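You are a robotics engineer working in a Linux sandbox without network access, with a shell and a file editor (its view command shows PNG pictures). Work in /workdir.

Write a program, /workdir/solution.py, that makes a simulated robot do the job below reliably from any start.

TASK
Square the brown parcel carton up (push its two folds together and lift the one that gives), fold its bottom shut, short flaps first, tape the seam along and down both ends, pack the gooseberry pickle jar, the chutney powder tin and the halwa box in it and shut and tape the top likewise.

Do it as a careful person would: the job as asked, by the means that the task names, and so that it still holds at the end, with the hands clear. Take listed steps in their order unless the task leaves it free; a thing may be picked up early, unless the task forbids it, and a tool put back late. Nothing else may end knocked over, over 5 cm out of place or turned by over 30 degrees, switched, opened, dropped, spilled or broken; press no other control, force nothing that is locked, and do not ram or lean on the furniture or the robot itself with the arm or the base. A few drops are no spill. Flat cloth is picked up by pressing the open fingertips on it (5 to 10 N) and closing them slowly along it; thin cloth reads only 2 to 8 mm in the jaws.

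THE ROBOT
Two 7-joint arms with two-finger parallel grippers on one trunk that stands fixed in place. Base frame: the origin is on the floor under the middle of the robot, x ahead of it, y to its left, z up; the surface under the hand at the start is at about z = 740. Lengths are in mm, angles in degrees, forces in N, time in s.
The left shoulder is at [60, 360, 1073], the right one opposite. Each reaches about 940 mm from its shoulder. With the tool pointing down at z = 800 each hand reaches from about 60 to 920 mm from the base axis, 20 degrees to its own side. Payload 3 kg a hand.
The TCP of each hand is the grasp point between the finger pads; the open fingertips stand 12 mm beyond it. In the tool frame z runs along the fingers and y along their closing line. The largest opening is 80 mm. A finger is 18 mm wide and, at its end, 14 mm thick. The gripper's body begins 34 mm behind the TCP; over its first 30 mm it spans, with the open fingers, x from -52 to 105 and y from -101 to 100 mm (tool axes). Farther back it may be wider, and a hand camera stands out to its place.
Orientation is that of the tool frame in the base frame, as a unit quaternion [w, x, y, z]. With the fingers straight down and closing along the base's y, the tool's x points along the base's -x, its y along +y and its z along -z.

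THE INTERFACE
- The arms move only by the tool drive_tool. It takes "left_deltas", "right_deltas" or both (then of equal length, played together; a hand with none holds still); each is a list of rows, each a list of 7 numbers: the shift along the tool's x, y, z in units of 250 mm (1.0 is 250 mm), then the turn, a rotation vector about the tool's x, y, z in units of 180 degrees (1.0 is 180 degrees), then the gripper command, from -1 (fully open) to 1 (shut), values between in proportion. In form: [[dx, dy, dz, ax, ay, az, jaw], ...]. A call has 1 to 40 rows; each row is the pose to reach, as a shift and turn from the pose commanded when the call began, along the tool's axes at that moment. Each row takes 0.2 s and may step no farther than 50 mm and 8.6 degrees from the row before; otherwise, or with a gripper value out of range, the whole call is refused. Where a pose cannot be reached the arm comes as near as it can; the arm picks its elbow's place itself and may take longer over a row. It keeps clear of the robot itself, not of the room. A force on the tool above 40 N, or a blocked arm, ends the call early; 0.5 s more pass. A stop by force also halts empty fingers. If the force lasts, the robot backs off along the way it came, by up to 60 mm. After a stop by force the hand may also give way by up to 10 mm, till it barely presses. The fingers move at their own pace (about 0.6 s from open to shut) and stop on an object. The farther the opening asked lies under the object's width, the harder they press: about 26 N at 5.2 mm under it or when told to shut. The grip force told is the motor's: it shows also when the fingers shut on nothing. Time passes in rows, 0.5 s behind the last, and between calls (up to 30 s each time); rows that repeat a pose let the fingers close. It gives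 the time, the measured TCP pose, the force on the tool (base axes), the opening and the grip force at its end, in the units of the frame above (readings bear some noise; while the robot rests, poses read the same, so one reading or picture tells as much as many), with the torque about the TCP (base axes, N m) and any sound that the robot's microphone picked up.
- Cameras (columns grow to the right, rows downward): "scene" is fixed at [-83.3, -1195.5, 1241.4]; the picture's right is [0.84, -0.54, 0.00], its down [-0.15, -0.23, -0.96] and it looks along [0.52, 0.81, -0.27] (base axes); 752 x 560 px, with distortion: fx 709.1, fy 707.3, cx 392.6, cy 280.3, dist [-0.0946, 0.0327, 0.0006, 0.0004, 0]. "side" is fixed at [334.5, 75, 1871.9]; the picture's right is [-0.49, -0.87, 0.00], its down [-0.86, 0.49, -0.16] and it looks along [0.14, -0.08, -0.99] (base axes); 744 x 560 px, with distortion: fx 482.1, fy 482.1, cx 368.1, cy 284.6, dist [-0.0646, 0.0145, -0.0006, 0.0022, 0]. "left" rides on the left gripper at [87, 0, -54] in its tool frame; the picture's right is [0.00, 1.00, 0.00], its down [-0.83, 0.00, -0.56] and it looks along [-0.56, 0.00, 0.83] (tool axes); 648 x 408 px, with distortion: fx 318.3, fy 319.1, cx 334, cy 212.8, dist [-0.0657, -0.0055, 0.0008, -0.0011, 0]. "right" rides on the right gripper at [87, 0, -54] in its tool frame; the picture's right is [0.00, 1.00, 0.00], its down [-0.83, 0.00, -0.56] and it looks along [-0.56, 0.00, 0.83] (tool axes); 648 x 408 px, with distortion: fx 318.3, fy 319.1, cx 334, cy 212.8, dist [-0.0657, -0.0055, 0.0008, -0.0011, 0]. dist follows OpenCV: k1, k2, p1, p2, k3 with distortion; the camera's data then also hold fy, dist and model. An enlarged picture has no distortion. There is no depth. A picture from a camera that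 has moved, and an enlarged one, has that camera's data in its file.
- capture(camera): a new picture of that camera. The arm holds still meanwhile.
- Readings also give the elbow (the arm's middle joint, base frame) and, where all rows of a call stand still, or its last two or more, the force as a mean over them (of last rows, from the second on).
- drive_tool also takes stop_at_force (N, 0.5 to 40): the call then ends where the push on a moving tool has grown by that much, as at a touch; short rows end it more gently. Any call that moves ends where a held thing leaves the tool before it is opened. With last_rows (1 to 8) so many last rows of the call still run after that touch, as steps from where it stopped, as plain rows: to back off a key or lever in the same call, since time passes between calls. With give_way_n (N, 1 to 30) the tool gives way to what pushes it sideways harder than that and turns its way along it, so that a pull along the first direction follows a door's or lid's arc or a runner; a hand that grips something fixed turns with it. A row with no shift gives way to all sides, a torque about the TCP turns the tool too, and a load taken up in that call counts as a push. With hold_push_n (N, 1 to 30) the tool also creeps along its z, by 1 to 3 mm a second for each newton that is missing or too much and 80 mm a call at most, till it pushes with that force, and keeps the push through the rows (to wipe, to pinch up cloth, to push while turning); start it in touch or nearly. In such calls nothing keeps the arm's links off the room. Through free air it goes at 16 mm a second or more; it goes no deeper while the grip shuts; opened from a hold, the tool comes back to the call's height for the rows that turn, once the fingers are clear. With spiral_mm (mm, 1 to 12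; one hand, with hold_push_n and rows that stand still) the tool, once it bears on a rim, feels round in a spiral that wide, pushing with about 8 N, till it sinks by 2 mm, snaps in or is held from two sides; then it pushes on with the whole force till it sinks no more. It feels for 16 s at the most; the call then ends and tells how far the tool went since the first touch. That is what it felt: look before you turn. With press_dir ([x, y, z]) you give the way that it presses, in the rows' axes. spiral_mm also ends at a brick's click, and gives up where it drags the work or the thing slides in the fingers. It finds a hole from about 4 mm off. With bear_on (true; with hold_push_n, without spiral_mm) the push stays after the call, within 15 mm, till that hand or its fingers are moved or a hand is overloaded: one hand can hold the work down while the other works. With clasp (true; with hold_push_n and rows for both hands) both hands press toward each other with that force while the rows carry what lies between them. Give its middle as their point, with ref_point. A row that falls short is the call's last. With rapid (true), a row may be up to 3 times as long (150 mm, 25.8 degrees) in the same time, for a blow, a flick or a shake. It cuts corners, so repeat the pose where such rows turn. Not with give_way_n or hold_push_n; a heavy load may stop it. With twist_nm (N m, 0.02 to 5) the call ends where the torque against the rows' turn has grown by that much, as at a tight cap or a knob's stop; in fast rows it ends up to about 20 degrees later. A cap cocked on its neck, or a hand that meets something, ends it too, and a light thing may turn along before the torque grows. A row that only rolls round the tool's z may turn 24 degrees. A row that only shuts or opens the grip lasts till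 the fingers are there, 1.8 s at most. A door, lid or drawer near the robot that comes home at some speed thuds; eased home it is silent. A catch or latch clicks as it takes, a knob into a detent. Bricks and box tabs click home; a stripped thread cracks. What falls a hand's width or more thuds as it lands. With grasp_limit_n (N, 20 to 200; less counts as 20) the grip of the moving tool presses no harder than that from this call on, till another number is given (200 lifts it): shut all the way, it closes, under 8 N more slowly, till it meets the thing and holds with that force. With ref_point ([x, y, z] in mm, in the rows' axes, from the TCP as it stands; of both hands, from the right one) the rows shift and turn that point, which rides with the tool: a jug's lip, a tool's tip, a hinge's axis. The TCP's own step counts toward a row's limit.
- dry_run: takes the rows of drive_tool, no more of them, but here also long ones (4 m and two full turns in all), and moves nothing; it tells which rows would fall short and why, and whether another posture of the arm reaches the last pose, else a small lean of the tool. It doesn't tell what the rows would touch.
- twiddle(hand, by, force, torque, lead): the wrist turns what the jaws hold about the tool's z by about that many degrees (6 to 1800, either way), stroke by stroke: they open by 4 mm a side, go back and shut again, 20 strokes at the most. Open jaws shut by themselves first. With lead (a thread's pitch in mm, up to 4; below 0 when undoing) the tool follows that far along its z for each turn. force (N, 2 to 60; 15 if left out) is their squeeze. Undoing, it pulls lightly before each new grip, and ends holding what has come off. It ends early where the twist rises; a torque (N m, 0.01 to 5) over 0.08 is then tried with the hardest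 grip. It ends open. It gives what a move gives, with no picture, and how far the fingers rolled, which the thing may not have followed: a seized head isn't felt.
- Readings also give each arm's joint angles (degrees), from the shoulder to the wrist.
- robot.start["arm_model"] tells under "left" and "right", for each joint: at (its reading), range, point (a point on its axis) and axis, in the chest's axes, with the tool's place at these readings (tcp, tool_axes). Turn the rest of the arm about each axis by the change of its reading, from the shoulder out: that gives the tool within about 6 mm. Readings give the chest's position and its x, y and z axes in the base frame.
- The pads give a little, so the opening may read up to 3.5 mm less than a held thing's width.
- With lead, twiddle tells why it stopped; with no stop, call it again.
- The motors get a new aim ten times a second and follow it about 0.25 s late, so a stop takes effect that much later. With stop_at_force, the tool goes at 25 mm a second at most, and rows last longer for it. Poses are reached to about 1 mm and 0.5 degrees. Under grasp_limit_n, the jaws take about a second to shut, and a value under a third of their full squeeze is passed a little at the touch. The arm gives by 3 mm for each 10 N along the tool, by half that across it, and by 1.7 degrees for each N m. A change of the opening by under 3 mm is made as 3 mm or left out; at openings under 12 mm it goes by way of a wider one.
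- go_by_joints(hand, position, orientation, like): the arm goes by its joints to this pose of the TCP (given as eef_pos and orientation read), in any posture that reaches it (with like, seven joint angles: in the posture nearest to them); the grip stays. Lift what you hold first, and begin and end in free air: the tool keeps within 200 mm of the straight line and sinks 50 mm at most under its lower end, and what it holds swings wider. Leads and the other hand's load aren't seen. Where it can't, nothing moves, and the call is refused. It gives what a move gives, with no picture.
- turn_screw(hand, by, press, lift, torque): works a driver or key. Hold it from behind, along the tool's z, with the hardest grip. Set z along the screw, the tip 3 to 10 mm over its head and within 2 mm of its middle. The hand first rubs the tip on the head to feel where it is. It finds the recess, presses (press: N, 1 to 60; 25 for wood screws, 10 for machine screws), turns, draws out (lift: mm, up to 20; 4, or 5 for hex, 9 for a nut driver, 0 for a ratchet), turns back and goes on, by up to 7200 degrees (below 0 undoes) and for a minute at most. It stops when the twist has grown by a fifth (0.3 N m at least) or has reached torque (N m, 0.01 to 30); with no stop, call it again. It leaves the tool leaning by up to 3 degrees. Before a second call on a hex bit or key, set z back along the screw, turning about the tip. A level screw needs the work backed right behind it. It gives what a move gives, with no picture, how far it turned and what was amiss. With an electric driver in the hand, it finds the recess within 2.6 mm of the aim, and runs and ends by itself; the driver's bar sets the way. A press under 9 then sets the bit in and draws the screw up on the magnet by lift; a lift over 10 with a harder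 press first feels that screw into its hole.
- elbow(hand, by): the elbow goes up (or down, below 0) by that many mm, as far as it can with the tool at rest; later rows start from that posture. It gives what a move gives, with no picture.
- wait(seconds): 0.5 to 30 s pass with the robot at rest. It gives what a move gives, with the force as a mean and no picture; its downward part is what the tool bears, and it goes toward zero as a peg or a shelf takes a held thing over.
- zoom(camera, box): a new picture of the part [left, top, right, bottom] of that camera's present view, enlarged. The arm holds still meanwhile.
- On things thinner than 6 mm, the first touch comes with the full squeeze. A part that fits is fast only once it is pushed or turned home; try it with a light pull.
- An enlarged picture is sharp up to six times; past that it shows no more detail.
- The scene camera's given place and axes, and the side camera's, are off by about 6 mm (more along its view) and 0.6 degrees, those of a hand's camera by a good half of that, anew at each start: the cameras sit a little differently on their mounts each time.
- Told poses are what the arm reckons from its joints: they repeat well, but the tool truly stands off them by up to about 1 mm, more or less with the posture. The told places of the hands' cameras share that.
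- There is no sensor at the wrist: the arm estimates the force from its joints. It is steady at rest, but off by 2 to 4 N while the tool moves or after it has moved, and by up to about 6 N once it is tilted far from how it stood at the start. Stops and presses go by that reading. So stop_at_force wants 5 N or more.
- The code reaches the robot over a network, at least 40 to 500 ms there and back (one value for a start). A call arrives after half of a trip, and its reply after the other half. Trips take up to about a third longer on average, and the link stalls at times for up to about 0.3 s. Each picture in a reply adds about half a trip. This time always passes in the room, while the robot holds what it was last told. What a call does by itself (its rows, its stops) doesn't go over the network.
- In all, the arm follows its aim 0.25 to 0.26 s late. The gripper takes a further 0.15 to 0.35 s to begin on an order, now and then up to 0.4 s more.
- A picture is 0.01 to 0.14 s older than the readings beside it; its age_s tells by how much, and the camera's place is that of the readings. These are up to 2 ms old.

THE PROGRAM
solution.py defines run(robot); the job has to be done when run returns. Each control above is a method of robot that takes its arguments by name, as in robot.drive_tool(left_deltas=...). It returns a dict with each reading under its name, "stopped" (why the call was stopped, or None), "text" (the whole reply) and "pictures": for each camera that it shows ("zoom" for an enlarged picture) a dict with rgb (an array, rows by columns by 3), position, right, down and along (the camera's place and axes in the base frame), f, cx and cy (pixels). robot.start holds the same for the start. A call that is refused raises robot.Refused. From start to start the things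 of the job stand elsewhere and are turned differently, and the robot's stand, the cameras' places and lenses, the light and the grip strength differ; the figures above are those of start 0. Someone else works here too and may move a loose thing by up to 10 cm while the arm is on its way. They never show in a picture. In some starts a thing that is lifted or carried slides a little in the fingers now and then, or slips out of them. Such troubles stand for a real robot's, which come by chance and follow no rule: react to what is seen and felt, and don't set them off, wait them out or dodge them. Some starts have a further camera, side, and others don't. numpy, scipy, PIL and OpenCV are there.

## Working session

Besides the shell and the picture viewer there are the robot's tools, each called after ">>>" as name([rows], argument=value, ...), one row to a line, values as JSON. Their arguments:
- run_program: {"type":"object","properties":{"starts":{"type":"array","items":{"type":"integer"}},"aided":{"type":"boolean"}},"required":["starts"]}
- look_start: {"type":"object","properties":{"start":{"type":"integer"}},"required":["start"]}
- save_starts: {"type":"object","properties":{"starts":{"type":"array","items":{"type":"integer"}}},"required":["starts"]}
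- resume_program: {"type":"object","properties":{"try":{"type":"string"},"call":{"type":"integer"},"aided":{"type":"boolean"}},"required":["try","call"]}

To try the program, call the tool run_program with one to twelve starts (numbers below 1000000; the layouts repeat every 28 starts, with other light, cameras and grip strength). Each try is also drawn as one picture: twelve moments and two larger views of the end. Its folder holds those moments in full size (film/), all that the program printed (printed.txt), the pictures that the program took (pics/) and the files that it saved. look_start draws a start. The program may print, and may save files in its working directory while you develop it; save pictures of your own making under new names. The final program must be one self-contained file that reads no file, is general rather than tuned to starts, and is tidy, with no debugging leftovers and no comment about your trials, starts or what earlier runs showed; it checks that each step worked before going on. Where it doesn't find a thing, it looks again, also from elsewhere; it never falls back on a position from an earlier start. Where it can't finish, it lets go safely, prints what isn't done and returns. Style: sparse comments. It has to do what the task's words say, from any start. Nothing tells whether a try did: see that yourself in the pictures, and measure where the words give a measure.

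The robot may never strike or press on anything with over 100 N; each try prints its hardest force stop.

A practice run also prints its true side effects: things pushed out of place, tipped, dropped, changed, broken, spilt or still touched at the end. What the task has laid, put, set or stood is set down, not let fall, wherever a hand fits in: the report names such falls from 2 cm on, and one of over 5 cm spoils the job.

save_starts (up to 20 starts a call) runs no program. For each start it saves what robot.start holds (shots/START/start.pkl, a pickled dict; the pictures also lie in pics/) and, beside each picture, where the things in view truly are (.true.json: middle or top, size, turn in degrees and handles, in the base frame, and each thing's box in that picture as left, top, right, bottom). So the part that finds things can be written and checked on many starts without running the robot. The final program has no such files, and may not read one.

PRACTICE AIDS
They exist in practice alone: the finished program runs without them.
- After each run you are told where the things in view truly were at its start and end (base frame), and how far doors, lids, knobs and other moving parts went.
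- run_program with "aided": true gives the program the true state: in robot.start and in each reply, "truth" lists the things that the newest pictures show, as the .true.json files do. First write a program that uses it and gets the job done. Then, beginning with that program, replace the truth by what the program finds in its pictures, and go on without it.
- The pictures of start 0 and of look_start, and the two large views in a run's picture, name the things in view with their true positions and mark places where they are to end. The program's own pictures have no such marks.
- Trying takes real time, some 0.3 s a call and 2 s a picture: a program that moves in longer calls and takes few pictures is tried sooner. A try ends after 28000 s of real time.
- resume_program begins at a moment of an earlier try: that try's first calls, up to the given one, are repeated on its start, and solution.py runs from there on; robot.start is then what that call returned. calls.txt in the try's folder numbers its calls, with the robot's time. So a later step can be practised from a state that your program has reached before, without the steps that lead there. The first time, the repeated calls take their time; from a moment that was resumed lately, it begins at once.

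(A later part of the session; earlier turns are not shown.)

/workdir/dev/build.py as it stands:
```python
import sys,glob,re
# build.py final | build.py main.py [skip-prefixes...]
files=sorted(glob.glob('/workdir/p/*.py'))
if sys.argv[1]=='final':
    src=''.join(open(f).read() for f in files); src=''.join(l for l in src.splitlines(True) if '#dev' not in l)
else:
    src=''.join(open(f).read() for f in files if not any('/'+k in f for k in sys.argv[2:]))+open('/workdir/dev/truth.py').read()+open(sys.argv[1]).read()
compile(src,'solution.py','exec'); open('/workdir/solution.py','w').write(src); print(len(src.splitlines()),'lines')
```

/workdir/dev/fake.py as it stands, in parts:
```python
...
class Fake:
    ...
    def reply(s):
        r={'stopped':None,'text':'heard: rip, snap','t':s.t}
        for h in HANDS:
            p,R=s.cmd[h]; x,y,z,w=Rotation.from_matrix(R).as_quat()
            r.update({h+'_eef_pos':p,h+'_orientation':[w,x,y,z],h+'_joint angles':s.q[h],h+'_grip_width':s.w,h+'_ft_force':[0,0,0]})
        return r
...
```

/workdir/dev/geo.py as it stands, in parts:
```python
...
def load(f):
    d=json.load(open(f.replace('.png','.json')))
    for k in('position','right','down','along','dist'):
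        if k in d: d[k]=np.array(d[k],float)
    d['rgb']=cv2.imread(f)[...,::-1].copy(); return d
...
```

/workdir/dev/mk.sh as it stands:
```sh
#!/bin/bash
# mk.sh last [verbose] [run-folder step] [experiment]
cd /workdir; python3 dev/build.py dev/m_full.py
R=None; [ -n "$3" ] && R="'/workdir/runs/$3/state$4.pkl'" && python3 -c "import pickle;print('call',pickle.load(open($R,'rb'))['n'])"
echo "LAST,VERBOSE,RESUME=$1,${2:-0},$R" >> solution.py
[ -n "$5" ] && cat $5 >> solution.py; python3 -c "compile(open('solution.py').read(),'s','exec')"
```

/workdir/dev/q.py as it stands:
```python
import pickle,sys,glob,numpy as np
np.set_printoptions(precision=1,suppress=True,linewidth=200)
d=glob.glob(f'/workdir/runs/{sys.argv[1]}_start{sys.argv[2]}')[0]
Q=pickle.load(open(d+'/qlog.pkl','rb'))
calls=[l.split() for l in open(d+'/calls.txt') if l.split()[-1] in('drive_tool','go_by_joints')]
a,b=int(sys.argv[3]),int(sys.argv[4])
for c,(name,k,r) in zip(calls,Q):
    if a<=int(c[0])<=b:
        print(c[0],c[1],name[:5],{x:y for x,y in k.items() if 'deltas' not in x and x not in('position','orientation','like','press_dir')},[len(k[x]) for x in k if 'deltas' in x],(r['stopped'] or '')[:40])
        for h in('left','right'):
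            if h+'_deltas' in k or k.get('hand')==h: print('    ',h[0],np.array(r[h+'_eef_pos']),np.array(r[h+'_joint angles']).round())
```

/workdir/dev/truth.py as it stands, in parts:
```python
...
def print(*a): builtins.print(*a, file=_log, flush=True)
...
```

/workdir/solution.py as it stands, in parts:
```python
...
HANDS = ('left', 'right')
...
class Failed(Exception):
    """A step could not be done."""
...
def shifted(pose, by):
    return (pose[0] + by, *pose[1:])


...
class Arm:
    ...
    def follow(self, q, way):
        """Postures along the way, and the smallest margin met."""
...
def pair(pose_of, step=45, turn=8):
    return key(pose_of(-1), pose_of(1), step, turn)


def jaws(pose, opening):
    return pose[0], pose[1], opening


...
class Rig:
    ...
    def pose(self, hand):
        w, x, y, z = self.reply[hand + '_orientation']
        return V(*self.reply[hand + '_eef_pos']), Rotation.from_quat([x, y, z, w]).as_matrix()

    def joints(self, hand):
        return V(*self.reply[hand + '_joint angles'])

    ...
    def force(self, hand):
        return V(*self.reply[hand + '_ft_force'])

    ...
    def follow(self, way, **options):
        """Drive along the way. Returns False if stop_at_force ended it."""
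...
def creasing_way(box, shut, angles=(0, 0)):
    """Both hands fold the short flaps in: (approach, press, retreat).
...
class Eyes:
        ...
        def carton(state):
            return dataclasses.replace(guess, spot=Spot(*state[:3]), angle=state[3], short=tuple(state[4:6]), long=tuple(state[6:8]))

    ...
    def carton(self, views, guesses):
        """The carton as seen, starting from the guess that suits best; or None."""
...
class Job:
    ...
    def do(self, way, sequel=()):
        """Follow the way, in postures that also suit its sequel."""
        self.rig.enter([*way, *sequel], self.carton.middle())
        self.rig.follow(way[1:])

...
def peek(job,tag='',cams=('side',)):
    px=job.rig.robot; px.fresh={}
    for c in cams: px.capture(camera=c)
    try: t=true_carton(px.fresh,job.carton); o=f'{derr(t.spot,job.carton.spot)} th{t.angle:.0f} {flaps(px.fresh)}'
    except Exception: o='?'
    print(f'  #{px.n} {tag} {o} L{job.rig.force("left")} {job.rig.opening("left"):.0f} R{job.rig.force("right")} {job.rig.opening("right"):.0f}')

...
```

View /workdir/view/a.png

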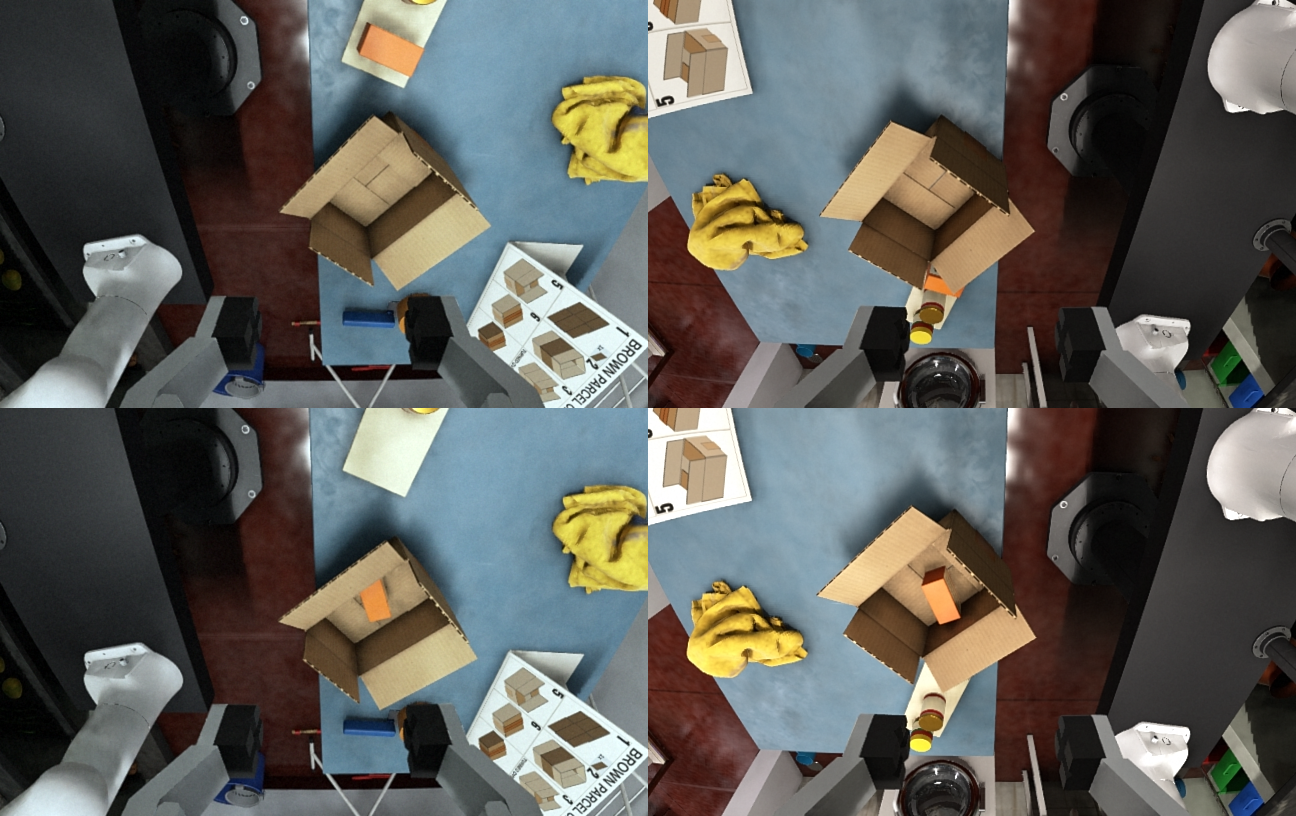

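```bash
cd /workdir && sed -n 8,26p runs/103_start68/log.txt | cut -c1-260; python3 dev/q.py 103 68 19 66 | cut -c1-160 | grep -v "^     l" | head -70
```

```text
  #12 goose ('(563.3,45.9,12.7)', np.int64(76)) ('(0.6,89.6,-25.3)', 76.0)
item chutn 0.66 0.62 0.0
  #12 chutn ('(612.7,-28.2,-0.6)', np.int64(78)) ('(-7.1,-89.9,-38.6)', 78.0)
  #17 fit (526.8,-242.6,238.3) th3 ly s0/3 l0/1 q1.00 from(-0.2,0.1,-0.0)
  work (470.0,-170.0,236.5)
== 1 push the carton open #17 t18 real26
  #27 fit (478.2,-201.5,258.4) th3 ly s1/3 l2/1 q1.00 from(0.1,-8.3,3.6)
  #37 fit (475.7,-201.9,259.3) th3 ly s1/3 l2/1 q1.00 from(-0.8,-6.0,2.7)
   #41 t76 drive  21 L[-0.9  1.2  0. ] 80 R[0.4 2.2 3.1] 80  stopped in row 2 (right hand): the force on the tool passed its limit at 44 N (the reading
Interrupted: stopped in row 2 (right hand): the force on the tool passed its limit at 44 N (the readings are from after the stop); the commanded pose is now the measured one
  #48 fit (475.8,-201.9,259.3) th3 ly s1/3 l2/1 q1.00 from(-0.8,-6.1,2.7)
  #58 fit (472.9,-200.4,260.9) th3 ly s1/3 l2/1 q1.00 from(0.1,-2.9,1.1)
  #67 fit (463.2,-261.3,261.3) th34 ly s0/2 l2/2 q0.98 from(-1.7,-0.0,-0.4) err(0.9,-1.0,0.0) true th34 ly bb=0 bt=0 lb=0 rb=-0
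== 2 square the carton #67 t141 real173
  #77 fit (451.7,-341.8,261.4) th63 ly s-0/0 l2/1 q0.94 from(-6.4,-0.8,-0.1) err(1.3,-1.1,0.1) true th63 ly bb=0 bt=0 lb=0 rb=-0 rt=-0
== 3 stand the carton on its top #77 t176 real213
  #86 fit (471.2,-196.6,261.8) th70 ly s1/0 l2/1 q1.00 from(-8.4,2.5,-0.4) err(0.9,-1.0,-0.1) true th70 ly bb=0 bt=0 lb=0 rb=-0 rt=-0
  #95 fit (473.7,-168.6,236.6) th66 up s-0/-1 l-2/0 q0.97 from(3.2,-2.3,-0.1) err(1.2,0.9,0.1) true th66 up bb=0 fb=0 lb=0 rb=-0
== 4 fold the short bottom flaps #95 t222 real259
19 27.7 drive {} [23] 
     r [ 489.1 -301.3  872.5] [  5.   3.   3. 150.  -0.  27.  40.]
20 29.5 drive {} [6] 
     r [ 488.6 -301.8  767. ] [  6.  22.   2. 148.  -2.  11.  41.]
21 34.3 drive {'hold_push_n': 15} [21] 
     r [ 462.  -269.9  764.1] [  7.  21.   4. 151. -11.   8.  29.]
22 35.4 drive {} [3] 
     r [ 458.1 -268.7  865.4] [  1.   1.  12. 155.   1.  24.  20.]
24 39.1 drive {} [15, 15] 
     r [ 377.4 -458.6 1217. ] [  9. -43. -18. 134. -12.  88. -94.]
29 49.7 drive {} [21] 
     r [ 464.5 -268.6  872.3] [ -1.   0.  13. 154.  -0.  26.  24.]
30 51.4 drive {} [6] 
     r [ 464.6 -268.5  766.7] [  4.  20.   6. 151. -12.   9.  33.]
31 56.2 drive {'hold_push_n': 15} [21] 
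     r [ 463.  -267.7  764.1] [  5.  21.   5. 151. -14.   8.  32.]
32 57.4 drive {} [3] 
     r [ 457.6 -270.3  866.3] [ -3.   0.  16. 155.   1.  24.  20.]
34 61.0 drive {} [15, 15] 
     r [ 379.8 -460.4 1216. ] [  4. -42. -15. 134. -10.  87. -96.]
39 72.2 drive {} [21] 
     r [ 461.3 -270.   872.2] [ -5.  -0.  17. 154.   0.  26.  23.]
40 74.7 drive {} [6] 
     r [ 461.4 -269.2  766.6] [  2.  20.   7. 151. -17.   9.  36.]
41 75.7 drive {'hold_push_n': 15} [21] stopped in row 2 (right hand): the force
     r [ 460.8 -269.1  764.4] [  2.  21.   7. 151. -17.   9.  36.]
42 77.5 drive {} [6, 6] 
     r [ 460.9 -269.8  804.3] [ -3.  13.  13. 153. -12.  14.  32.]
43 79.5 drive {} [7, 7] 
     r [ 460.9 -269.5 1009.4] [ -4. -20.  16. 149.   7.  50.  18.]
45 83.2 drive {} [15, 15] 
     r [ 377.6 -459.4 1216.4] [  9. -44. -18. 134. -12.  88. -94.]
50 94.1 drive {} [21] 
     r [ 460.8 -270.4  872. ] [ -0.  -0.  13. 154.  -0.  26.  24.]
51 95.9 drive {} [6] 
     r [ 461.  -270.2  765.7] [  4.  20.   5. 151. -13.   9.  33.]
52 100.8 drive {'hold_push_n': 15} [21] 
     r [ 460.7 -269.4  764.2] [  5.  21.   5. 151. -14.   8.  32.]
53 101.9 drive {} [3] 
     r [ 458.1 -269.6  865.9] [ -3.   1.  16. 155.   0.  25.  20.]
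55 105.6 drive {} [15, 15] 
     r [ 377.3 -459.2 1216.8] [  6. -43. -16. 134. -11.  88. -95.]
60 118.7 drive {} [30, 30] 
     r [ 431.2 -458.2  870.9] [-35.  -4.  21. 159.   3.  25.  82.]
61 127.2 drive {} [40, 40] 
     r [ 437.7 -418.4  884.4] [-25.  -7.  17. 159.   4.  27.  87.]
62 133.8 drive {} [30, 30] 
     r [ 426.4 -491.5 1019.5] [-32. -25.  12. 152.   6.  53.  74.]
64 139.7 drive {} [26, 26] 
     r [ 371.6 -502.  1215.6] [ 12. -44. -25. 133. -17.  89. -96.]
```

```bash
cd /workdir && sed -n '/^== 13/,/^== 14/p' runs/103_start57/log.txt runs/103_start68/log.txt | cut -c1-230; echo; sed -n '/^== 15/,$p' runs/103_start58/log.txt | cut -c1-230
```

```text
== 13 fold the short top flaps #226 t523 real599
   #230 t537 drive  8 L[-1.9 -0.7  5.4] 0 R[-3.2  3.1  4.7] 0  stopped in row 8 (right hand): the force on the tool changed by as much as was asked; the 
   #232 t540 drive  8 L[-3.3 -0.4  5.5] 0 R[-2.3  1.3  5. ] 0  stopped in row 8 (right hand): the force on the tool changed by as much as was asked; the 
   #234 t544 drive  8 L[-2.2 -1.2  4.9] 0 R[-4.4  1.9  3. ] 0  stopped in row 8 (right hand): the force on the tool changed by as much as was asked; the 
   #236 t548 drive  8 L[-2.2 -0.2  6.5] 0 R[-3.1  2.3  5. ] 0  stopped in row 8 (right hand): the force on the tool changed by as much as was asked; the 
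   #238 t552 drive  8 L[-2.8 -1.   5. ] 0 R[-3.4  1.3  5.1] 0  stopped in row 8 (right hand): the force on the tool changed by as much as was asked; the 
  #244 fit (463.2,-129.9,237.9) th92 up s55/55 l-57/-54 q0.95 from(-0.4,0.1,0.0) err(1.7,0.4,0.4) true th87 up bt=-55 ft=-54 lt=50 rt=50
== 14 fold the long top flaps #244 t562 real645
== 13 fold the short top flaps #250 t567 real666
   #254 t582 drive  8 L[0.5 0.8 5.9] 0 R[ 0.3 -1.7  4.8] 0  stopped in row 8 (right hand): the force on the tool changed by as much as was asked; the 
   #256 t585 drive  8 L[1.8 0.2 6.2] 0 R[ 0.7 -3.4  4.8] 0  stopped in row 8 (right hand): the force on the tool changed by as much as was asked; the 
   #258 t589 drive  8 L[0.6 2.1 7.7] 0 R[ 0.9 -1.9  3.7] 0  stopped in row 8 (right hand): the force on the tool changed by as much as was asked; the 
   #260 t592 drive  8 L[-0.1  1.1  5.4] 0 R[ 0.1 -3.2  4.8] 0  stopped in row 8 (right hand): the force on the tool changed by as much as was asked; the 
   #262 t596 drive  8 L[0.7 1.8 6. ] 0 R[-0.9 -2.2  5.1] 0  stopped in row 8 (right hand): the force on the tool changed by as much as was asked; the 
  #269 fit (468.9,-169.5,236.8) th92 up s55/55 l-57/-56 q0.99 from(0.6,0.2,0.1) err(0.1,-0.6,-0.0) true th87 up bt=-55 ft=-55 lt=51 rt=49
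== 14 fold the long top flaps #269 t607 real712

== 15 tape the top #236 t568 real648
   #240 MOVED blue tape  by[ 264. -347. -384.] to[ 599. -543.  769.] [740.0, 798.0]
gun 0.8455566763877869 0.9032258064516129
  #240 gun (597.7,-544.7,12.7) (-1.6,-1.4,-0.3)
   #243 t589 go_by left 0 L[-1.1  0.8  0.9] 30 R[ 1.8  0.6 -4.2] 22   q[ -12.  -27.   37.  124.   52.   84. -100.]
   #247 MOVED blue tape  by[-270.  319.  313.] to[ 329. -224. 1082.] [918.0, 1247.0]
hold [ 18.6 180.2  -1.6] 229 318
Interrupted: a pose is out of reach
  #262 fit (522.4,-174.3,231.9) th92 up s84/81 l40/45 q0.99 from(-0.3,-0.0,0.1) err(0.8,-2.0,0.4) true th87 up bt=40 ft=44 lt=88 rt=88
   #271 MOVED blue tape  by[ 266. -321. -313.] to[ 595. -545.  769.] [740.0, 798.0]
gun 0.7361206412315369 0.9032258064516129
  #271 gun (593.0,-546.7,12.4) (-2.4,-1.2,-0.6)
   #274 t657 go_by left 0 L[-0.2  0.6  0.8] 80 R[ 0.9  0.4 -2.7] 22   q[ -12.  -27.   37.  124.   51.   84. -100.]
   #275 t660 go_by right 0 L[-0.4  0.6  0.4] 80 R[ 2.6  1.9 -2. ] 22   q[-63. -12.  36. 122.  33. 138.  -7.]
   #279 MOVED blue tape  by[-261.  329.  300.] to[ 334. -216. 1069.] [905.0, 1233.0]
hold [ 18.3 196.9  -0.7] 232 342
   #284 t682 drive  3 L[-0.3  1.5 10.7] 55 R[ 1.9  0.6 -1.9] 22 heard: rip 
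   #288 t687 drive  3 L[ 0.1  0.5 10.3] 55 R[ 2.   1.6 -1.4] 22 heard: rip 
   #290 t691 drive  9 L[ 0.3  0.9 10.3] 55 R[2.2 2.9 5.6] 22 heard: rip 
   #292 t703 drive  40 L[-1.3  0.2 -0.8] 56 R[3.4 2.5 5.8] 22 heard: rip, rip, rip, rip, rip 
   #297 t714 drive  3 L[-3.1  2.5 13.1] 56 R[-1.8 -4.5 -0.7] 22 heard: rip 
   #298 t716 drive  7 L[-1.9  3.  12.8] 56 R[-2.4 -6.7 -0.5] 22 heard: rip 
   #299 t718 drive  6 L[-1.3  3.  12.7] 56 R[-2.  -5.5 -0.3] 22 heard: rip 
   #300 t722 drive  16 L[-1.6  2.8 12.7] 56 R[ 3.   0.8 -1.9] 22 heard: snap 
  #311 fit (523.4,-174.5,231.5) th92 up s90/90 l90/100 q0.94 from(0.5,-0.9,0.4) err(0.8,-1.7,0.3) true th87 up bt=90 ft=90 lt=90 rt=90
seam [0.8 0.7 0.6]
== end #316 t747 real893
```

```bash
cd /workdir && python3 dev/q.py 103 58 240 254 | cut -c1-160; python3 dev/q.py 103 58 274 284 | cut -c1-160; python3 dev/q.py 103 57 229 233 | cut -c1-160; python3 dev/q.py 103 58 219 222 | cut -c1-160
```

```text
241 580.0 drive {} [19] 
     r [ 575.7 -568.2  769.5] [-49.  35.  22. 132.  -7.   1. -37.]
242 584.0 drive {} [17] 
     r [ 572.5 -568.8 1099.1] [-70. -10.  44. 126.  24.  49. -53.]
243 588.6 go_by {'hand': 'left'} [] 
     l [ 389.2   16.3 1211. ] [ -12.  -27.   37.  124.   52.   84. -100.]
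245 593.0 drive {} [17, 17] 
     l [ 388.8  -63.8 1211.8] [-12. -19.  47. 116.  50.  76. -92.]
     r [ 310.  -247.6 1099.4] [-66. -28.  52. 142.  47. 130. -13.]
248 603.3 drive {} [40, 40] 
     l [ 442.9  146.5 1036.9] [-38. -30.  59. 138.  39.  69.  50.]
     r [597.9 -80.  979.8] [-134.  -55.  126.   82.   84.  130.   15.]
249 606.9 drive {} [17, 17] 
     l [371.5 -70.  960.1] [ 40.   6.  14. 129.  -2.  45. 107.]
     r [597.6 -80.1 980.1] [-134.  -55.  126.   82.   84.  130.   15.]
250 609.2 drive {} [8, 8] 
     l [357.5 -68.6 999.8] [ 41.   0.  14. 129.   0.  50. 107.]
     r [597.7 -80.  980.1] [-134.  -55.  126.   82.   84.  130.   15.]
251 611.0 drive {} [6, 6] 
     l [ 357.6  -68.3 1010.4] [ 41.  -0.  14. 129.   0.  52. 107.]
     r [ 597.6  -79.6 1160. ] [-135.  -43.  122.   75.   87.  137.   32.]
252 613.7 drive {} [10] 
     l [ 329.4  300.3 1009.5] [ 22. -50. -11. 170.  -9.  60.  71.]
254 617.5 drive {} [15] 
     r [ 567.3 -569.3 1100.2] [-102.  -26.   70.  125.   45.   58.  -67.]
274 656.8 go_by {'hand': 'left'} [] 
     l [ 389.    15.4 1211.2] [ -12.  -27.   37.  124.   51.   84. -100.]
275 659.6 go_by {'hand': 'right'} [] 
     r [ 349.6 -364.4 1190.7] [-63. -12.  36. 122.  33. 138.  -7.]
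277 661.9 drive {} [6, 6] 
     l [ 389.1  -62.8 1211.3] [-11. -19.  46. 117.  50.  75. -92.]
     r [ 310.8 -247.1 1101.9] [-56. -23.  44. 143.  46. 126.  -8.]
280 672.1 drive {} [40, 40] 
     l [ 443.2  145.6 1035.8] [-38. -29.  58. 138.  39.  68.  50.]
     r [593.6 -84.4 994.8] [-24.  49.  46.  88.  30.  92.  37.]
281 676.2 drive {} [17, 17] 
     l [ 478.2 -229.7  892.3] [-87. -60. 123.  80.  51.  68.  82.]
     r [593.4 -84.4 995. ] [-24.  49.  46.  88.  30.  92.  37.]
282 680.2 drive {'stop_at_force': 22} [17] 
     l [ 478.5 -230.3  856.9] [-87. -62. 125.  80.  53.  66.  81.]
283 681.1 drive {} [1] 
     r [592.9 -84.3 995.5] [-24.  49.  46.  88.  30.  92.  37.]
284 682.3 drive {'rapid': True} [3] 
     r [595.  -82.5 999.2] [-22.  50.  46.  85.  28.  95.  46.]
229 534.3 drive {} [12, 12] 
     l [512.7 -53.5 882.3] [ 54.  38. -30. 107.  80.  82.  38.]
     r [ 414.7 -206.1  880.6] [-67. -31.  85. 168. 130.  73.  35.]
230 536.6 drive {'stop_at_force': 16} [8, 8] stopped in row 8 (right hand): the force
     l [510.3 -59.  858. ] [ 53.  40. -28. 106.  82.  81.  36.]
     r [ 417.2 -202.3  856.4] [-78. -30.  97. 166. 133.  74.  31.]
231 538.1 drive {} [4, 4] 
     l [510.1 -52.6 876.2] [ 53.  38. -29. 108.  80.  81.  38.]
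     r [ 415.4 -205.8  877.5] [-67. -30.  86. 168. 130.  71.  34.]
232 540.3 drive {'stop_at_force': 18} [8, 8] stopped in row 8 (right hand): the force
     l [509.2 -56.1 856.8] [ 52.  40. -27. 107.  81.  80.  37.]
     r [ 418.4 -202.4  856.2] [-78. -28.  97. 166. 132.  72.  30.]
233 541.7 drive {} [4, 4] 
     l [509.8 -54.  877.1] [ 52.  37. -28. 108.  80.  80.  39.]
     r [ 414.7 -205.4  878.3] [-67. -28.  85. 168. 129.  70.  33.]
219 524.1 drive {} [12, 12] 
     l [583.8 -98.3 882.2] [15. 50. 18. 82. 47. 72. 54.]
     r [ 468.1 -237.3  881. ] [-79. -42.  94. 163. 135.  78.  43.]
220 526.5 drive {'stop_at_force': 16} [8, 8] 
     l [ 578.5 -104.6  848.1] [16. 54. 18. 80. 47. 70. 52.]
     r [ 472.7 -231.8  846.5] [-88. -43. 105. 161. 140.  80.  39.]
221 529.1 drive {} [10, 10] 
     l [609.7 -65.8 974.2] [22. 36. 10. 85. 31. 69. 67.]
     r [ 440.8 -269.8  973.7] [-57. -60.  65. 164.  95.  72.  76.]
```

```bash
cd /workdir && cat > dev/s21.py <<'E'
import pickle,glob,sys,numpy as np
np.set_printoptions(suppress=True,linewidth=200)
for f in sorted(sum((glob.glob(f'runs/{p}_start*/qlog.pkl') for p in sys.argv[1:]),[])):
    Q=pickle.load(open(f,'rb'))
    for i,(name,k,r) in enumerate(Q):
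        if name=='drive_tool' and len(k.get('left_deltas',[]))==40 and len(k.get('right_deltas',[]))==40 and r['right_eef_pos'][2]>930 and abs(Q[i-1][2]['right_eef_pos'][0]-320)<60 and Q[i-1][2]['right_eef_pos'][2]>1050:
            p=Q[i-1][2]; n=Q[i+1][2]
            print(f[5:17],'go' if any(q[0]=='go_by_joints' and q[1]['hand']=='right' for q in Q[i-4:i]) else '  ',np.round(p['right_joint angles']).astype(int),'->',np.round(r['right_joint angles']).astype(int),'L',np.round(n['left_joint angles']).astype(int),np.round(n['left_eef_pos']).astype(int))
E
python3 dev/s21.py 097 098 099 10?
```

```text
097_start56/    [ 128   34 -137  140   58  136    1] -> [ 156  -54 -121   84   25   87   48] L [ 25  34  32  98 -21  54 116] [ 474 -168  926]
097_start56/ go [-53 -28  48 145  54 126  -6] -> [-19  53  48  87  29  86  39] L [-77 -61 116  96  61  65  73] [ 465 -170  857]
097_start57/ go [-18 -25  12 141  47 126   7] -> [-4 32 28 95 48 96 32] L [-68 -53 110 102  55  66  79] [ 426 -168  926]
097_start57/    [-23 -19  19 145  43 119  -2] -> [-4 40 30 96 43 92 28] L [ 54  31   2 107  -2  41 114] [ 421 -168  862]
097_start59/ go [-20 -26  12 142  49 125   8] -> [-5 34 24 91 48 98 32] L [ 30  34  29  97 -20  54 119] [ 448 -189  927]
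097_start59/    [-55 -24  44 143  44 127 -11] -> [-23  49  49  94  28  88  36] L [-89 -48 138  95  39  53  89] [ 444 -200  857]
097_start60/ go [-41 -30  37 140  60 129   8] -> [-15  49  46  79  34  91  44] L [-96 -38 140  96  28  57  85] [ 490 -160  926]
097_start60/ go [-53 -28  48 145  56 126  -4] -> [-20  52  49  86  30  87  40] L [-81 -61 118  93  59  64  72] [ 479 -173  858]
097_start61/ go [-28 -25  31 140  67 117  16] -> [-6 56 34 60 39 98 48] L [ 24  41  29  86 -22  59 105] [ 545 -159  927]
097_start61/    [-48 -25  51 143  67 117   5] -> [-10  65  43  60  28  93  46] L [ 18  50  37  86 -34  55 112] [ 545 -161  858]
097_start62/ go [-36 -16  24 131  36 133  -4] -> [-13  41  36  85  36 104  34] L [-81 -62 113  81  58  74  90] [ 472 -227  927]
097_start62/    [-38 -16  27 141  38 122  -8] -> [-14  44  35  90  35  95  30] L [ 54  42   3  88  -2  49 114] [ 458 -226  858]
097_start63/ go [-44 -26  38 137  55 131   3] -> [-14  50  46  78  32  94  43] L [-80 -53 116  94  52  67  78] [ 486 -161  927]
097_start63/    [-49 -21  44 142  48 124  -6] -> [-15  53  46  83  29  91  38] L [ 61  37 -10  98   9  45 103] [ 472 -174  857]
097_start68/ go [-48 -29  36 139  48 135  -2] -> [-22  43  50  92  34  92  39] L [-81 -45 126  96  41  61  86] [ 447 -188  927]
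097_start68/ go [  7 -18 -23 144  23 122  -5] -> [ 18  25  -6 108  49 108  12] L [-72 -65 117  86  61  67  95] [ 385 -261  858]
097_start69/ go [-39 -27  34 140  61 125  10] -> [-13  54  40  67  35  98  45] L [ 61  41 -15  81  12  59  91] [ 530 -195  927]
097_start69/ go [-47 -24  43 145  58 120   1] -> [-17  57  42  74  30  91  41] L [ 43  46  10  82  -9  52 103] [ 520 -202  857]
097_start77/    [ 128   36 -137  140   59  136    2] -> [ 53  51 -56  82  90 128  26] L [ 20  -2  31 130   2  51 101] [ 382  -40 1007]
097_start77/ go [-20 -26  17 143  55 122  11] -> [-4 39 27 84 47 96 36] L [-74 -56 110  97  56  69  72] [ 467 -160  926]
097_start77/    [-19 -11  15 138  37 120  -4] -> [ -1  46  26  83  38 100  29] L [-107    1  163  138    0   43  119] [328 -45 959]
097_start77/ go [-160   70  164  174   64   62   51] -> [-106   -6  125  144  104   67   14] L [ 15  17  44 140 -24  30  80] [292 -65 857]
097_start81/    [-17 -24  21 141  64 114  16] -> [ -3  51  26  63  46 100  44] L [43 37  6 87 -4 56 96] [ 536 -164  927]
097_start81/ go [-40 -21  40 144  59 116   3] -> [-12  57  40  70  33  94  42] L [ 75  49 -33  86  31  54  82] [ 524 -178  857]
097_start82/ go [-38 -28  32 141  62 125  11] -> [-16  51  40  72  37  96  44] L [45 42  8 78 -6 60 99] [ 527 -209  928]
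097_start82/ go [-47 -22  42 144  56 120   0] -> [-16  57  41  74  31  93  40] L [ 50  47   1  79  -1  53 100] [ 521 -213  858]
103_start57/ go [-49 -29  37 138  46 136  -4] -> [-23  42  52  95  33  90  39] L [-69 -52 108  98  52  71  83] [ 430 -179  959]
103_start57/    [-25 -16  16 142  36 121  -6] -> [-6 37 28 97 41 96 25] L [-72 -57 115  96  56  66  86] [ 423 -199  891]
103_start58/ go [-23 -23  15 140  50 124   8] -> [ -9  42  28  79  44 101  37] L [-98 -44 139  81  30  66  88] [ 494 -213  960]
103_start58/    [-66 -28  52 142  47 130 -13] -> [-134  -55  126   82   84  130   15] L [ 40   6  14 129  -2  45 107] [372 -70 960]
103_start58/ go [-56 -23  44 143  46 126  -8] -> [-24  49  46  88  30  92  37] L [-87 -60 123  80  51  68  82] [ 478 -230  892]
103_start62/ go [-20 -20  12 137  44 127   5] -> [ -6  39  26  84  44 103  33] L [-80 -55 114  85  52  74  84] [ 470 -206  959]
103_start62/ go [-58 -20  46 140  39 127 -13] -> [-22  50  48  90  26  92  36] L [-81 -60 119  85  54  68  87] [ 459 -220  890]
103_start68/ go [-21 -21   9 138  40 129   2] -> [ -8  31  26  94  46 103  30] L [-75 -56 112  88  53  74  86] [ 440 -216  959]
103_start68/    [-39 -18  26 142  36 124 -10] -> [-16  40  36  98  36  94  27] L [-77 -59 118  88  55  67  87] [ 430 -229  891]
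103_start77/    [-45 -34  38 142  60 132   5] -> [-20  46  50  88  34  87  43] L [-72 -52 108  98  52  70  72] [ 460 -158  960]
103_start77/    [-43 -25  40 146  54 122  -2] -> [-15  50  43  87  34  87  37] L [-75 -59 112  97  60  67  73] [ 464 -162  892]
103_start80/ go [-36 -29  34 141  65 124  13] -> [-13  53  41  70  36  94  46] L [41 35 10 86 -6 60 98] [ 524 -174  960]
103_start80/    [-119   33  127  150   44   83   24] -> [-144  -61  133   67   94  124   28] L [  5  34  46 108 -30  52 111] [ 487 -102  918]
103_start80/ go [-39 -24  38 147  63 115   5] -> [-13  57  37  71  35  92  40] L [46 43  5 82 -4 55 96] [ 530 -193  891]
```

```bash
cd /workdir && cat > dev/x_press.py <<'E'

def fold_short(self):
    rig=self.rig
    approach, press, retreat = creasing_way(self.carton.spot, self.carton.shut, self.carton.short)
    self.do(approach, press + retreat)
    rig.follow(press[:1])
    for t in np.linspace(0.4,1,6):
        rig.follow([pair(lambda s: jaws(shifted(press[0][HANDS[s>0]],(press[1][HANDS[s>0]][0]-press[0][HANDS[s>0]][0])*t),0),2)]*3)
        print(round(t,2),[(rig.pose(h)[0]-rig.aim[h][0]).round(1) for h in HANDS],rig.pose('right')[0],rig.force('left'),rig.force('right'),rig.reply['right_torque'],rig.joints('right').round(),rig.reply['right_elbow'])
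    peek(self,'low',('scene','side'))
    rig.follow(retreat)
    raise Failed('x')
Job.fold_short=fold_short
E
dev/mk.sh 13 0 103_start57 13 dev/x_press.py; echo "NOTES=0" >> solution.py; python3 - <<'E'
import pickle
s=pickle.load(open('/workdir/runs/103_start57/state13.pkl','rb'))['start']
print(s['arm_model']['right']['range'])
E
```

```text
1915 lines
call 226
[[-164.0, 164.0], [-99.0, 99.0], [-164.0, 164.0], [6.0, 174.0], [-164.0, 164.0], [-33.0, 179.0], [-209.0, 119.0]]
```

>>> resume_program(try="103_start57", call=226, aided=true)

```text
start 57: the program ran to its end; ended at 548 s after 13 calls; force stops 0; side effects: none; picture: runs/104_start57/film.png
truly, at the start (base frame, mm): brown parcel carton middle [392.0, -189.0, 742.0], turned -93.0 degrees; gooseberry pickle jar middle [596.0, 6.0, 782.0], turned -1.0 degrees; brown parcel carton inside top [347.0, -187.0, 813.0], turned -93.0 degrees; chutney powder tin middle [597.0, 96.0, 783.0], turned -1.0 degrees; halwa box middle [598.0, 186.0, 778.0], turned -1.0 degrees; brown parcel carton back top flap middle [472.0, -332.0, 751.0], turned to 0.0 degrees (shut 90.0, open 0.0); brown parcel carton right top flap middle [466.0, -362.0, 744.0], turned to -0.0 degrees (shut 90.0, open 0.0); blue tape gun middle [460.0, -538.0, 769.0], turned 10.0 degrees; brown parcel carton back wall middle [385.0, -328.0, 751.0], turned to 178.0 degrees (shut 90.0, open 0.0); brown parcel carton right wall middle [384.0, -359.0, 744.0], turned to 2.0 degrees (shut 90.0, open 0.0); carton leaflet middle [758.0, -527.0, 873.0], turned -97.0 degrees; brown parcel carton front top flap middle [478.0, -192.0, 742.0], turned to 0.0 degrees (shut 90.0, open 0.0); brown parcel carton right bottom flap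 middle [302.0, -355.0, 744.0], turned to -0.0 degrees (shut 90.0, open 0.0); brown parcel carton back bottom flap middle [299.0, -324.0, 751.0], turned to 0.0 degrees (shut 90.0, open 0.0); brown parcel carton left top flap middle [475.0, -162.0, 748.0], turned to 0.0 degrees (shut 90.0, open 0.0); food board middle [597.0, 96.0, 744.0], turned -1.0 degrees
truly, at the end (base frame, mm): brown parcel carton middle [527.0, -164.0, 792.0], turned -122.0 degrees; gooseberry pickle jar middle [427.0, -174.0, 781.0], turned 37.0 degrees; brown parcel carton inside top [466.0, -126.0, 748.0], turned -122.0 degrees; chutney powder tin middle [505.0, -85.0, 782.0], turned 177.0 degrees; halwa box middle [465.0, -132.0, 777.0], turned -61.0 degrees; brown parcel carton left top flap middle [504.0, -68.0, 859.0], turned to 56.1 degrees (shut 90.0, open 0.0); brown parcel carton right top flap middle [425.0, -188.0, 858.0], turned to 58.6 degrees (shut 90.0, open 0.0); brown parcel carton left wall middle [519.0, -42.0, 792.0], turned to 87.2 degrees (shut 90.0, open 0.0); brown parcel carton right wall middle [410.0, -214.0, 792.0], turned to 87.2 degrees (shut 90.0, open 0.0); brown parcel carton front top flap middle [551.0, -180.0, 864.0], turned to -54.5 degrees (shut 90.0, open 0.0); brown parcel carton back top flap middle [377.0, -77.0, 864.0], turned to -54.9 degrees (shut 90.0, open 0.0); brown parcel carton back wall middle [402.0, -93.0, 792.0], turned to 92.8 degrees (shut 90.0, open 0.0); brown parcel carton left bottom flap middle [501.0, -73.0, 745.0], turned to 89.7 degrees (shut 90.0, open 0.0); brown parcel carton right bottom flap middle [428.0, -183.0, 745.0], turned to 89.7 degrees (shut 90.0, open 0.0); food board middle [597.0, 96.0, 744.0], turned -1.0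 degrees; brown parcel carton front bottom flap middle [497.0, -145.0, 742.0], turned to 90.0 degrees (shut 90.0, open 0.0)
truly, parts that move: brown parcel carton back top flap turns from 90 (shut) to 0 (open) degrees: 0 at the start, -71.1 to 4.6 on the way, -54.9 at the end; brown parcel carton right top flap turns from 90 (shut) to 0 (open) degrees: -0 at the start, -0 to 108.5 on the way, 58.6 at the end; brown parcel carton back wall turns from 90 (shut) to 0 (open) degrees: 178 at the start, 84.7 to 178 on the way, 92.8 at the end; brown parcel carton right wall turns from 90 (shut) to 0 (open) degrees: 2 at the start, 2 to 95.3 on the way, 87.2 at the end; brown parcel carton front top flap turns from 90 (shut) to 0 (open) degrees: 0 at the start, -71.6 to 1.6 on the way, -54.5 at the end; brown parcel carton right bottom flap turns from 90 (shut) to 0 (open) degrees: -0 at the start, -0 to 105 on the way, 89.7 at the end; brown parcel carton back bottom flap turns from 90 (shut) to 0 (open) degrees: 0 at the start, -4.5 to 90.2 on the way, 90 at the end; brown parcel carton left top flap turns from 90 (shut) to 0 (open) degrees: 0 at the start, 0 to 103.7 on the way, 56.1 at the end
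```

```bash
cd /workdir && cut -c1-260 runs/104_start57/log.txt | head -20; ls runs/104_start57/pics
```

```text
== 13 fold the short top flaps #226 t0 real0
0.4 [array([ 0.7, -3.2,  4. ]), array([-0.2,  1.9,  2.1])] [ 417.9 -200.3  861.3] [-2.3 -4.4  9.4] [-0.9  5.6  9.1] [0.07, -0.13, -0.25] [-75. -30.  95. 166. 132.  73.  32.] [98.1, -181.0, 1343.1]
0.52 [array([ 2.2, -1.1,  3.2]), array([-1.6, -0.8,  2.1])] [ 416.5 -203.   858.4] [-2.5 -0.6  7.8] [-2.4 -0.2  8.2] [0.1, -0.08, -0.13] [-76. -30.  96. 167. 132.  73.  31.] [99.9, -180.0, 1343.0]
0.64 [array([ 2.3, -1.6,  3.7]), array([-1.6, -0.1,  2.4])] [ 416.5 -202.3  855.8] [-3.  -1.3  8.2] [-3.1  1.7  9.2] [-0.02, -0.09, -0.27] [-77. -30.  97. 166. 133.  73.  31.] [102.9, -179.1, 1340.9]
0.76 [array([ 1.5, -1.7,  3.7]), array([-1.1,  0.8,  3.1])] [ 417.  -201.4  853.7] [-3.9 -1.9  7.8] [-2.2  2.9  8.8] [0.03, -0.14, -0.28] [-79. -30.  98. 166. 133.  74.  31.] [107.0, -177.9, 1340.0]
0.88 [array([ 0.6, -2.4,  3.6]), array([-0.8,  0.9,  2.1])] [ 417.3 -201.3  849.8] [-4.  -2.5  7.6] [-2.8  2.9  7.4] [0.08, -0.15, -0.23] [-80. -30. 100. 166. 134.  74.  30.] [111.0, -175.9, 1338.1]
1.0 [array([ 0.4, -2.5,  3.5]), array([-0.8,  1.1,  2.6])] [ 417.3 -201.1  847.4] [-4.2 -3.   6.9] [-1.3  5.2  8.7] [-0.02, -0.13, -0.24] [-81. -31. 101. 166. 134.  75.  30.] [114.0, -173.8, 1335.9]
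  #238 low (-1.5,0.4,-0.3) th87 bb=90 bt=-55 fb=90 ft=-54 lb=90 lt=104 rb=90 rt=108 L[-4.2 -3.   6.9] 0 R[-1.3  5.2  8.7] 0
Traceback (most recent call last):
  File "solution.py", line 1879, in run
    print(f'== {i} {name} #{px.n} t{px.t:.0f} real{time.time()-t0:.0f}'); job.perform(step,test)
                                                                          ~~~~~~~~~~~^^^^^^^^^^^
  File "solution.py", line 1466, in perform
    self.attempt(action)
    ~~~~~~~~~~~~^^^^^^^^
  File "solution.py", line 1473, in attempt
    action()
    ~~~~~~^^
  File "solution.py", line 1928, in fold_short
    raise Failed('x')
267_right.json
267_right.png
279_scene.json
279_scene.png
280_side.json
280_side.png
```

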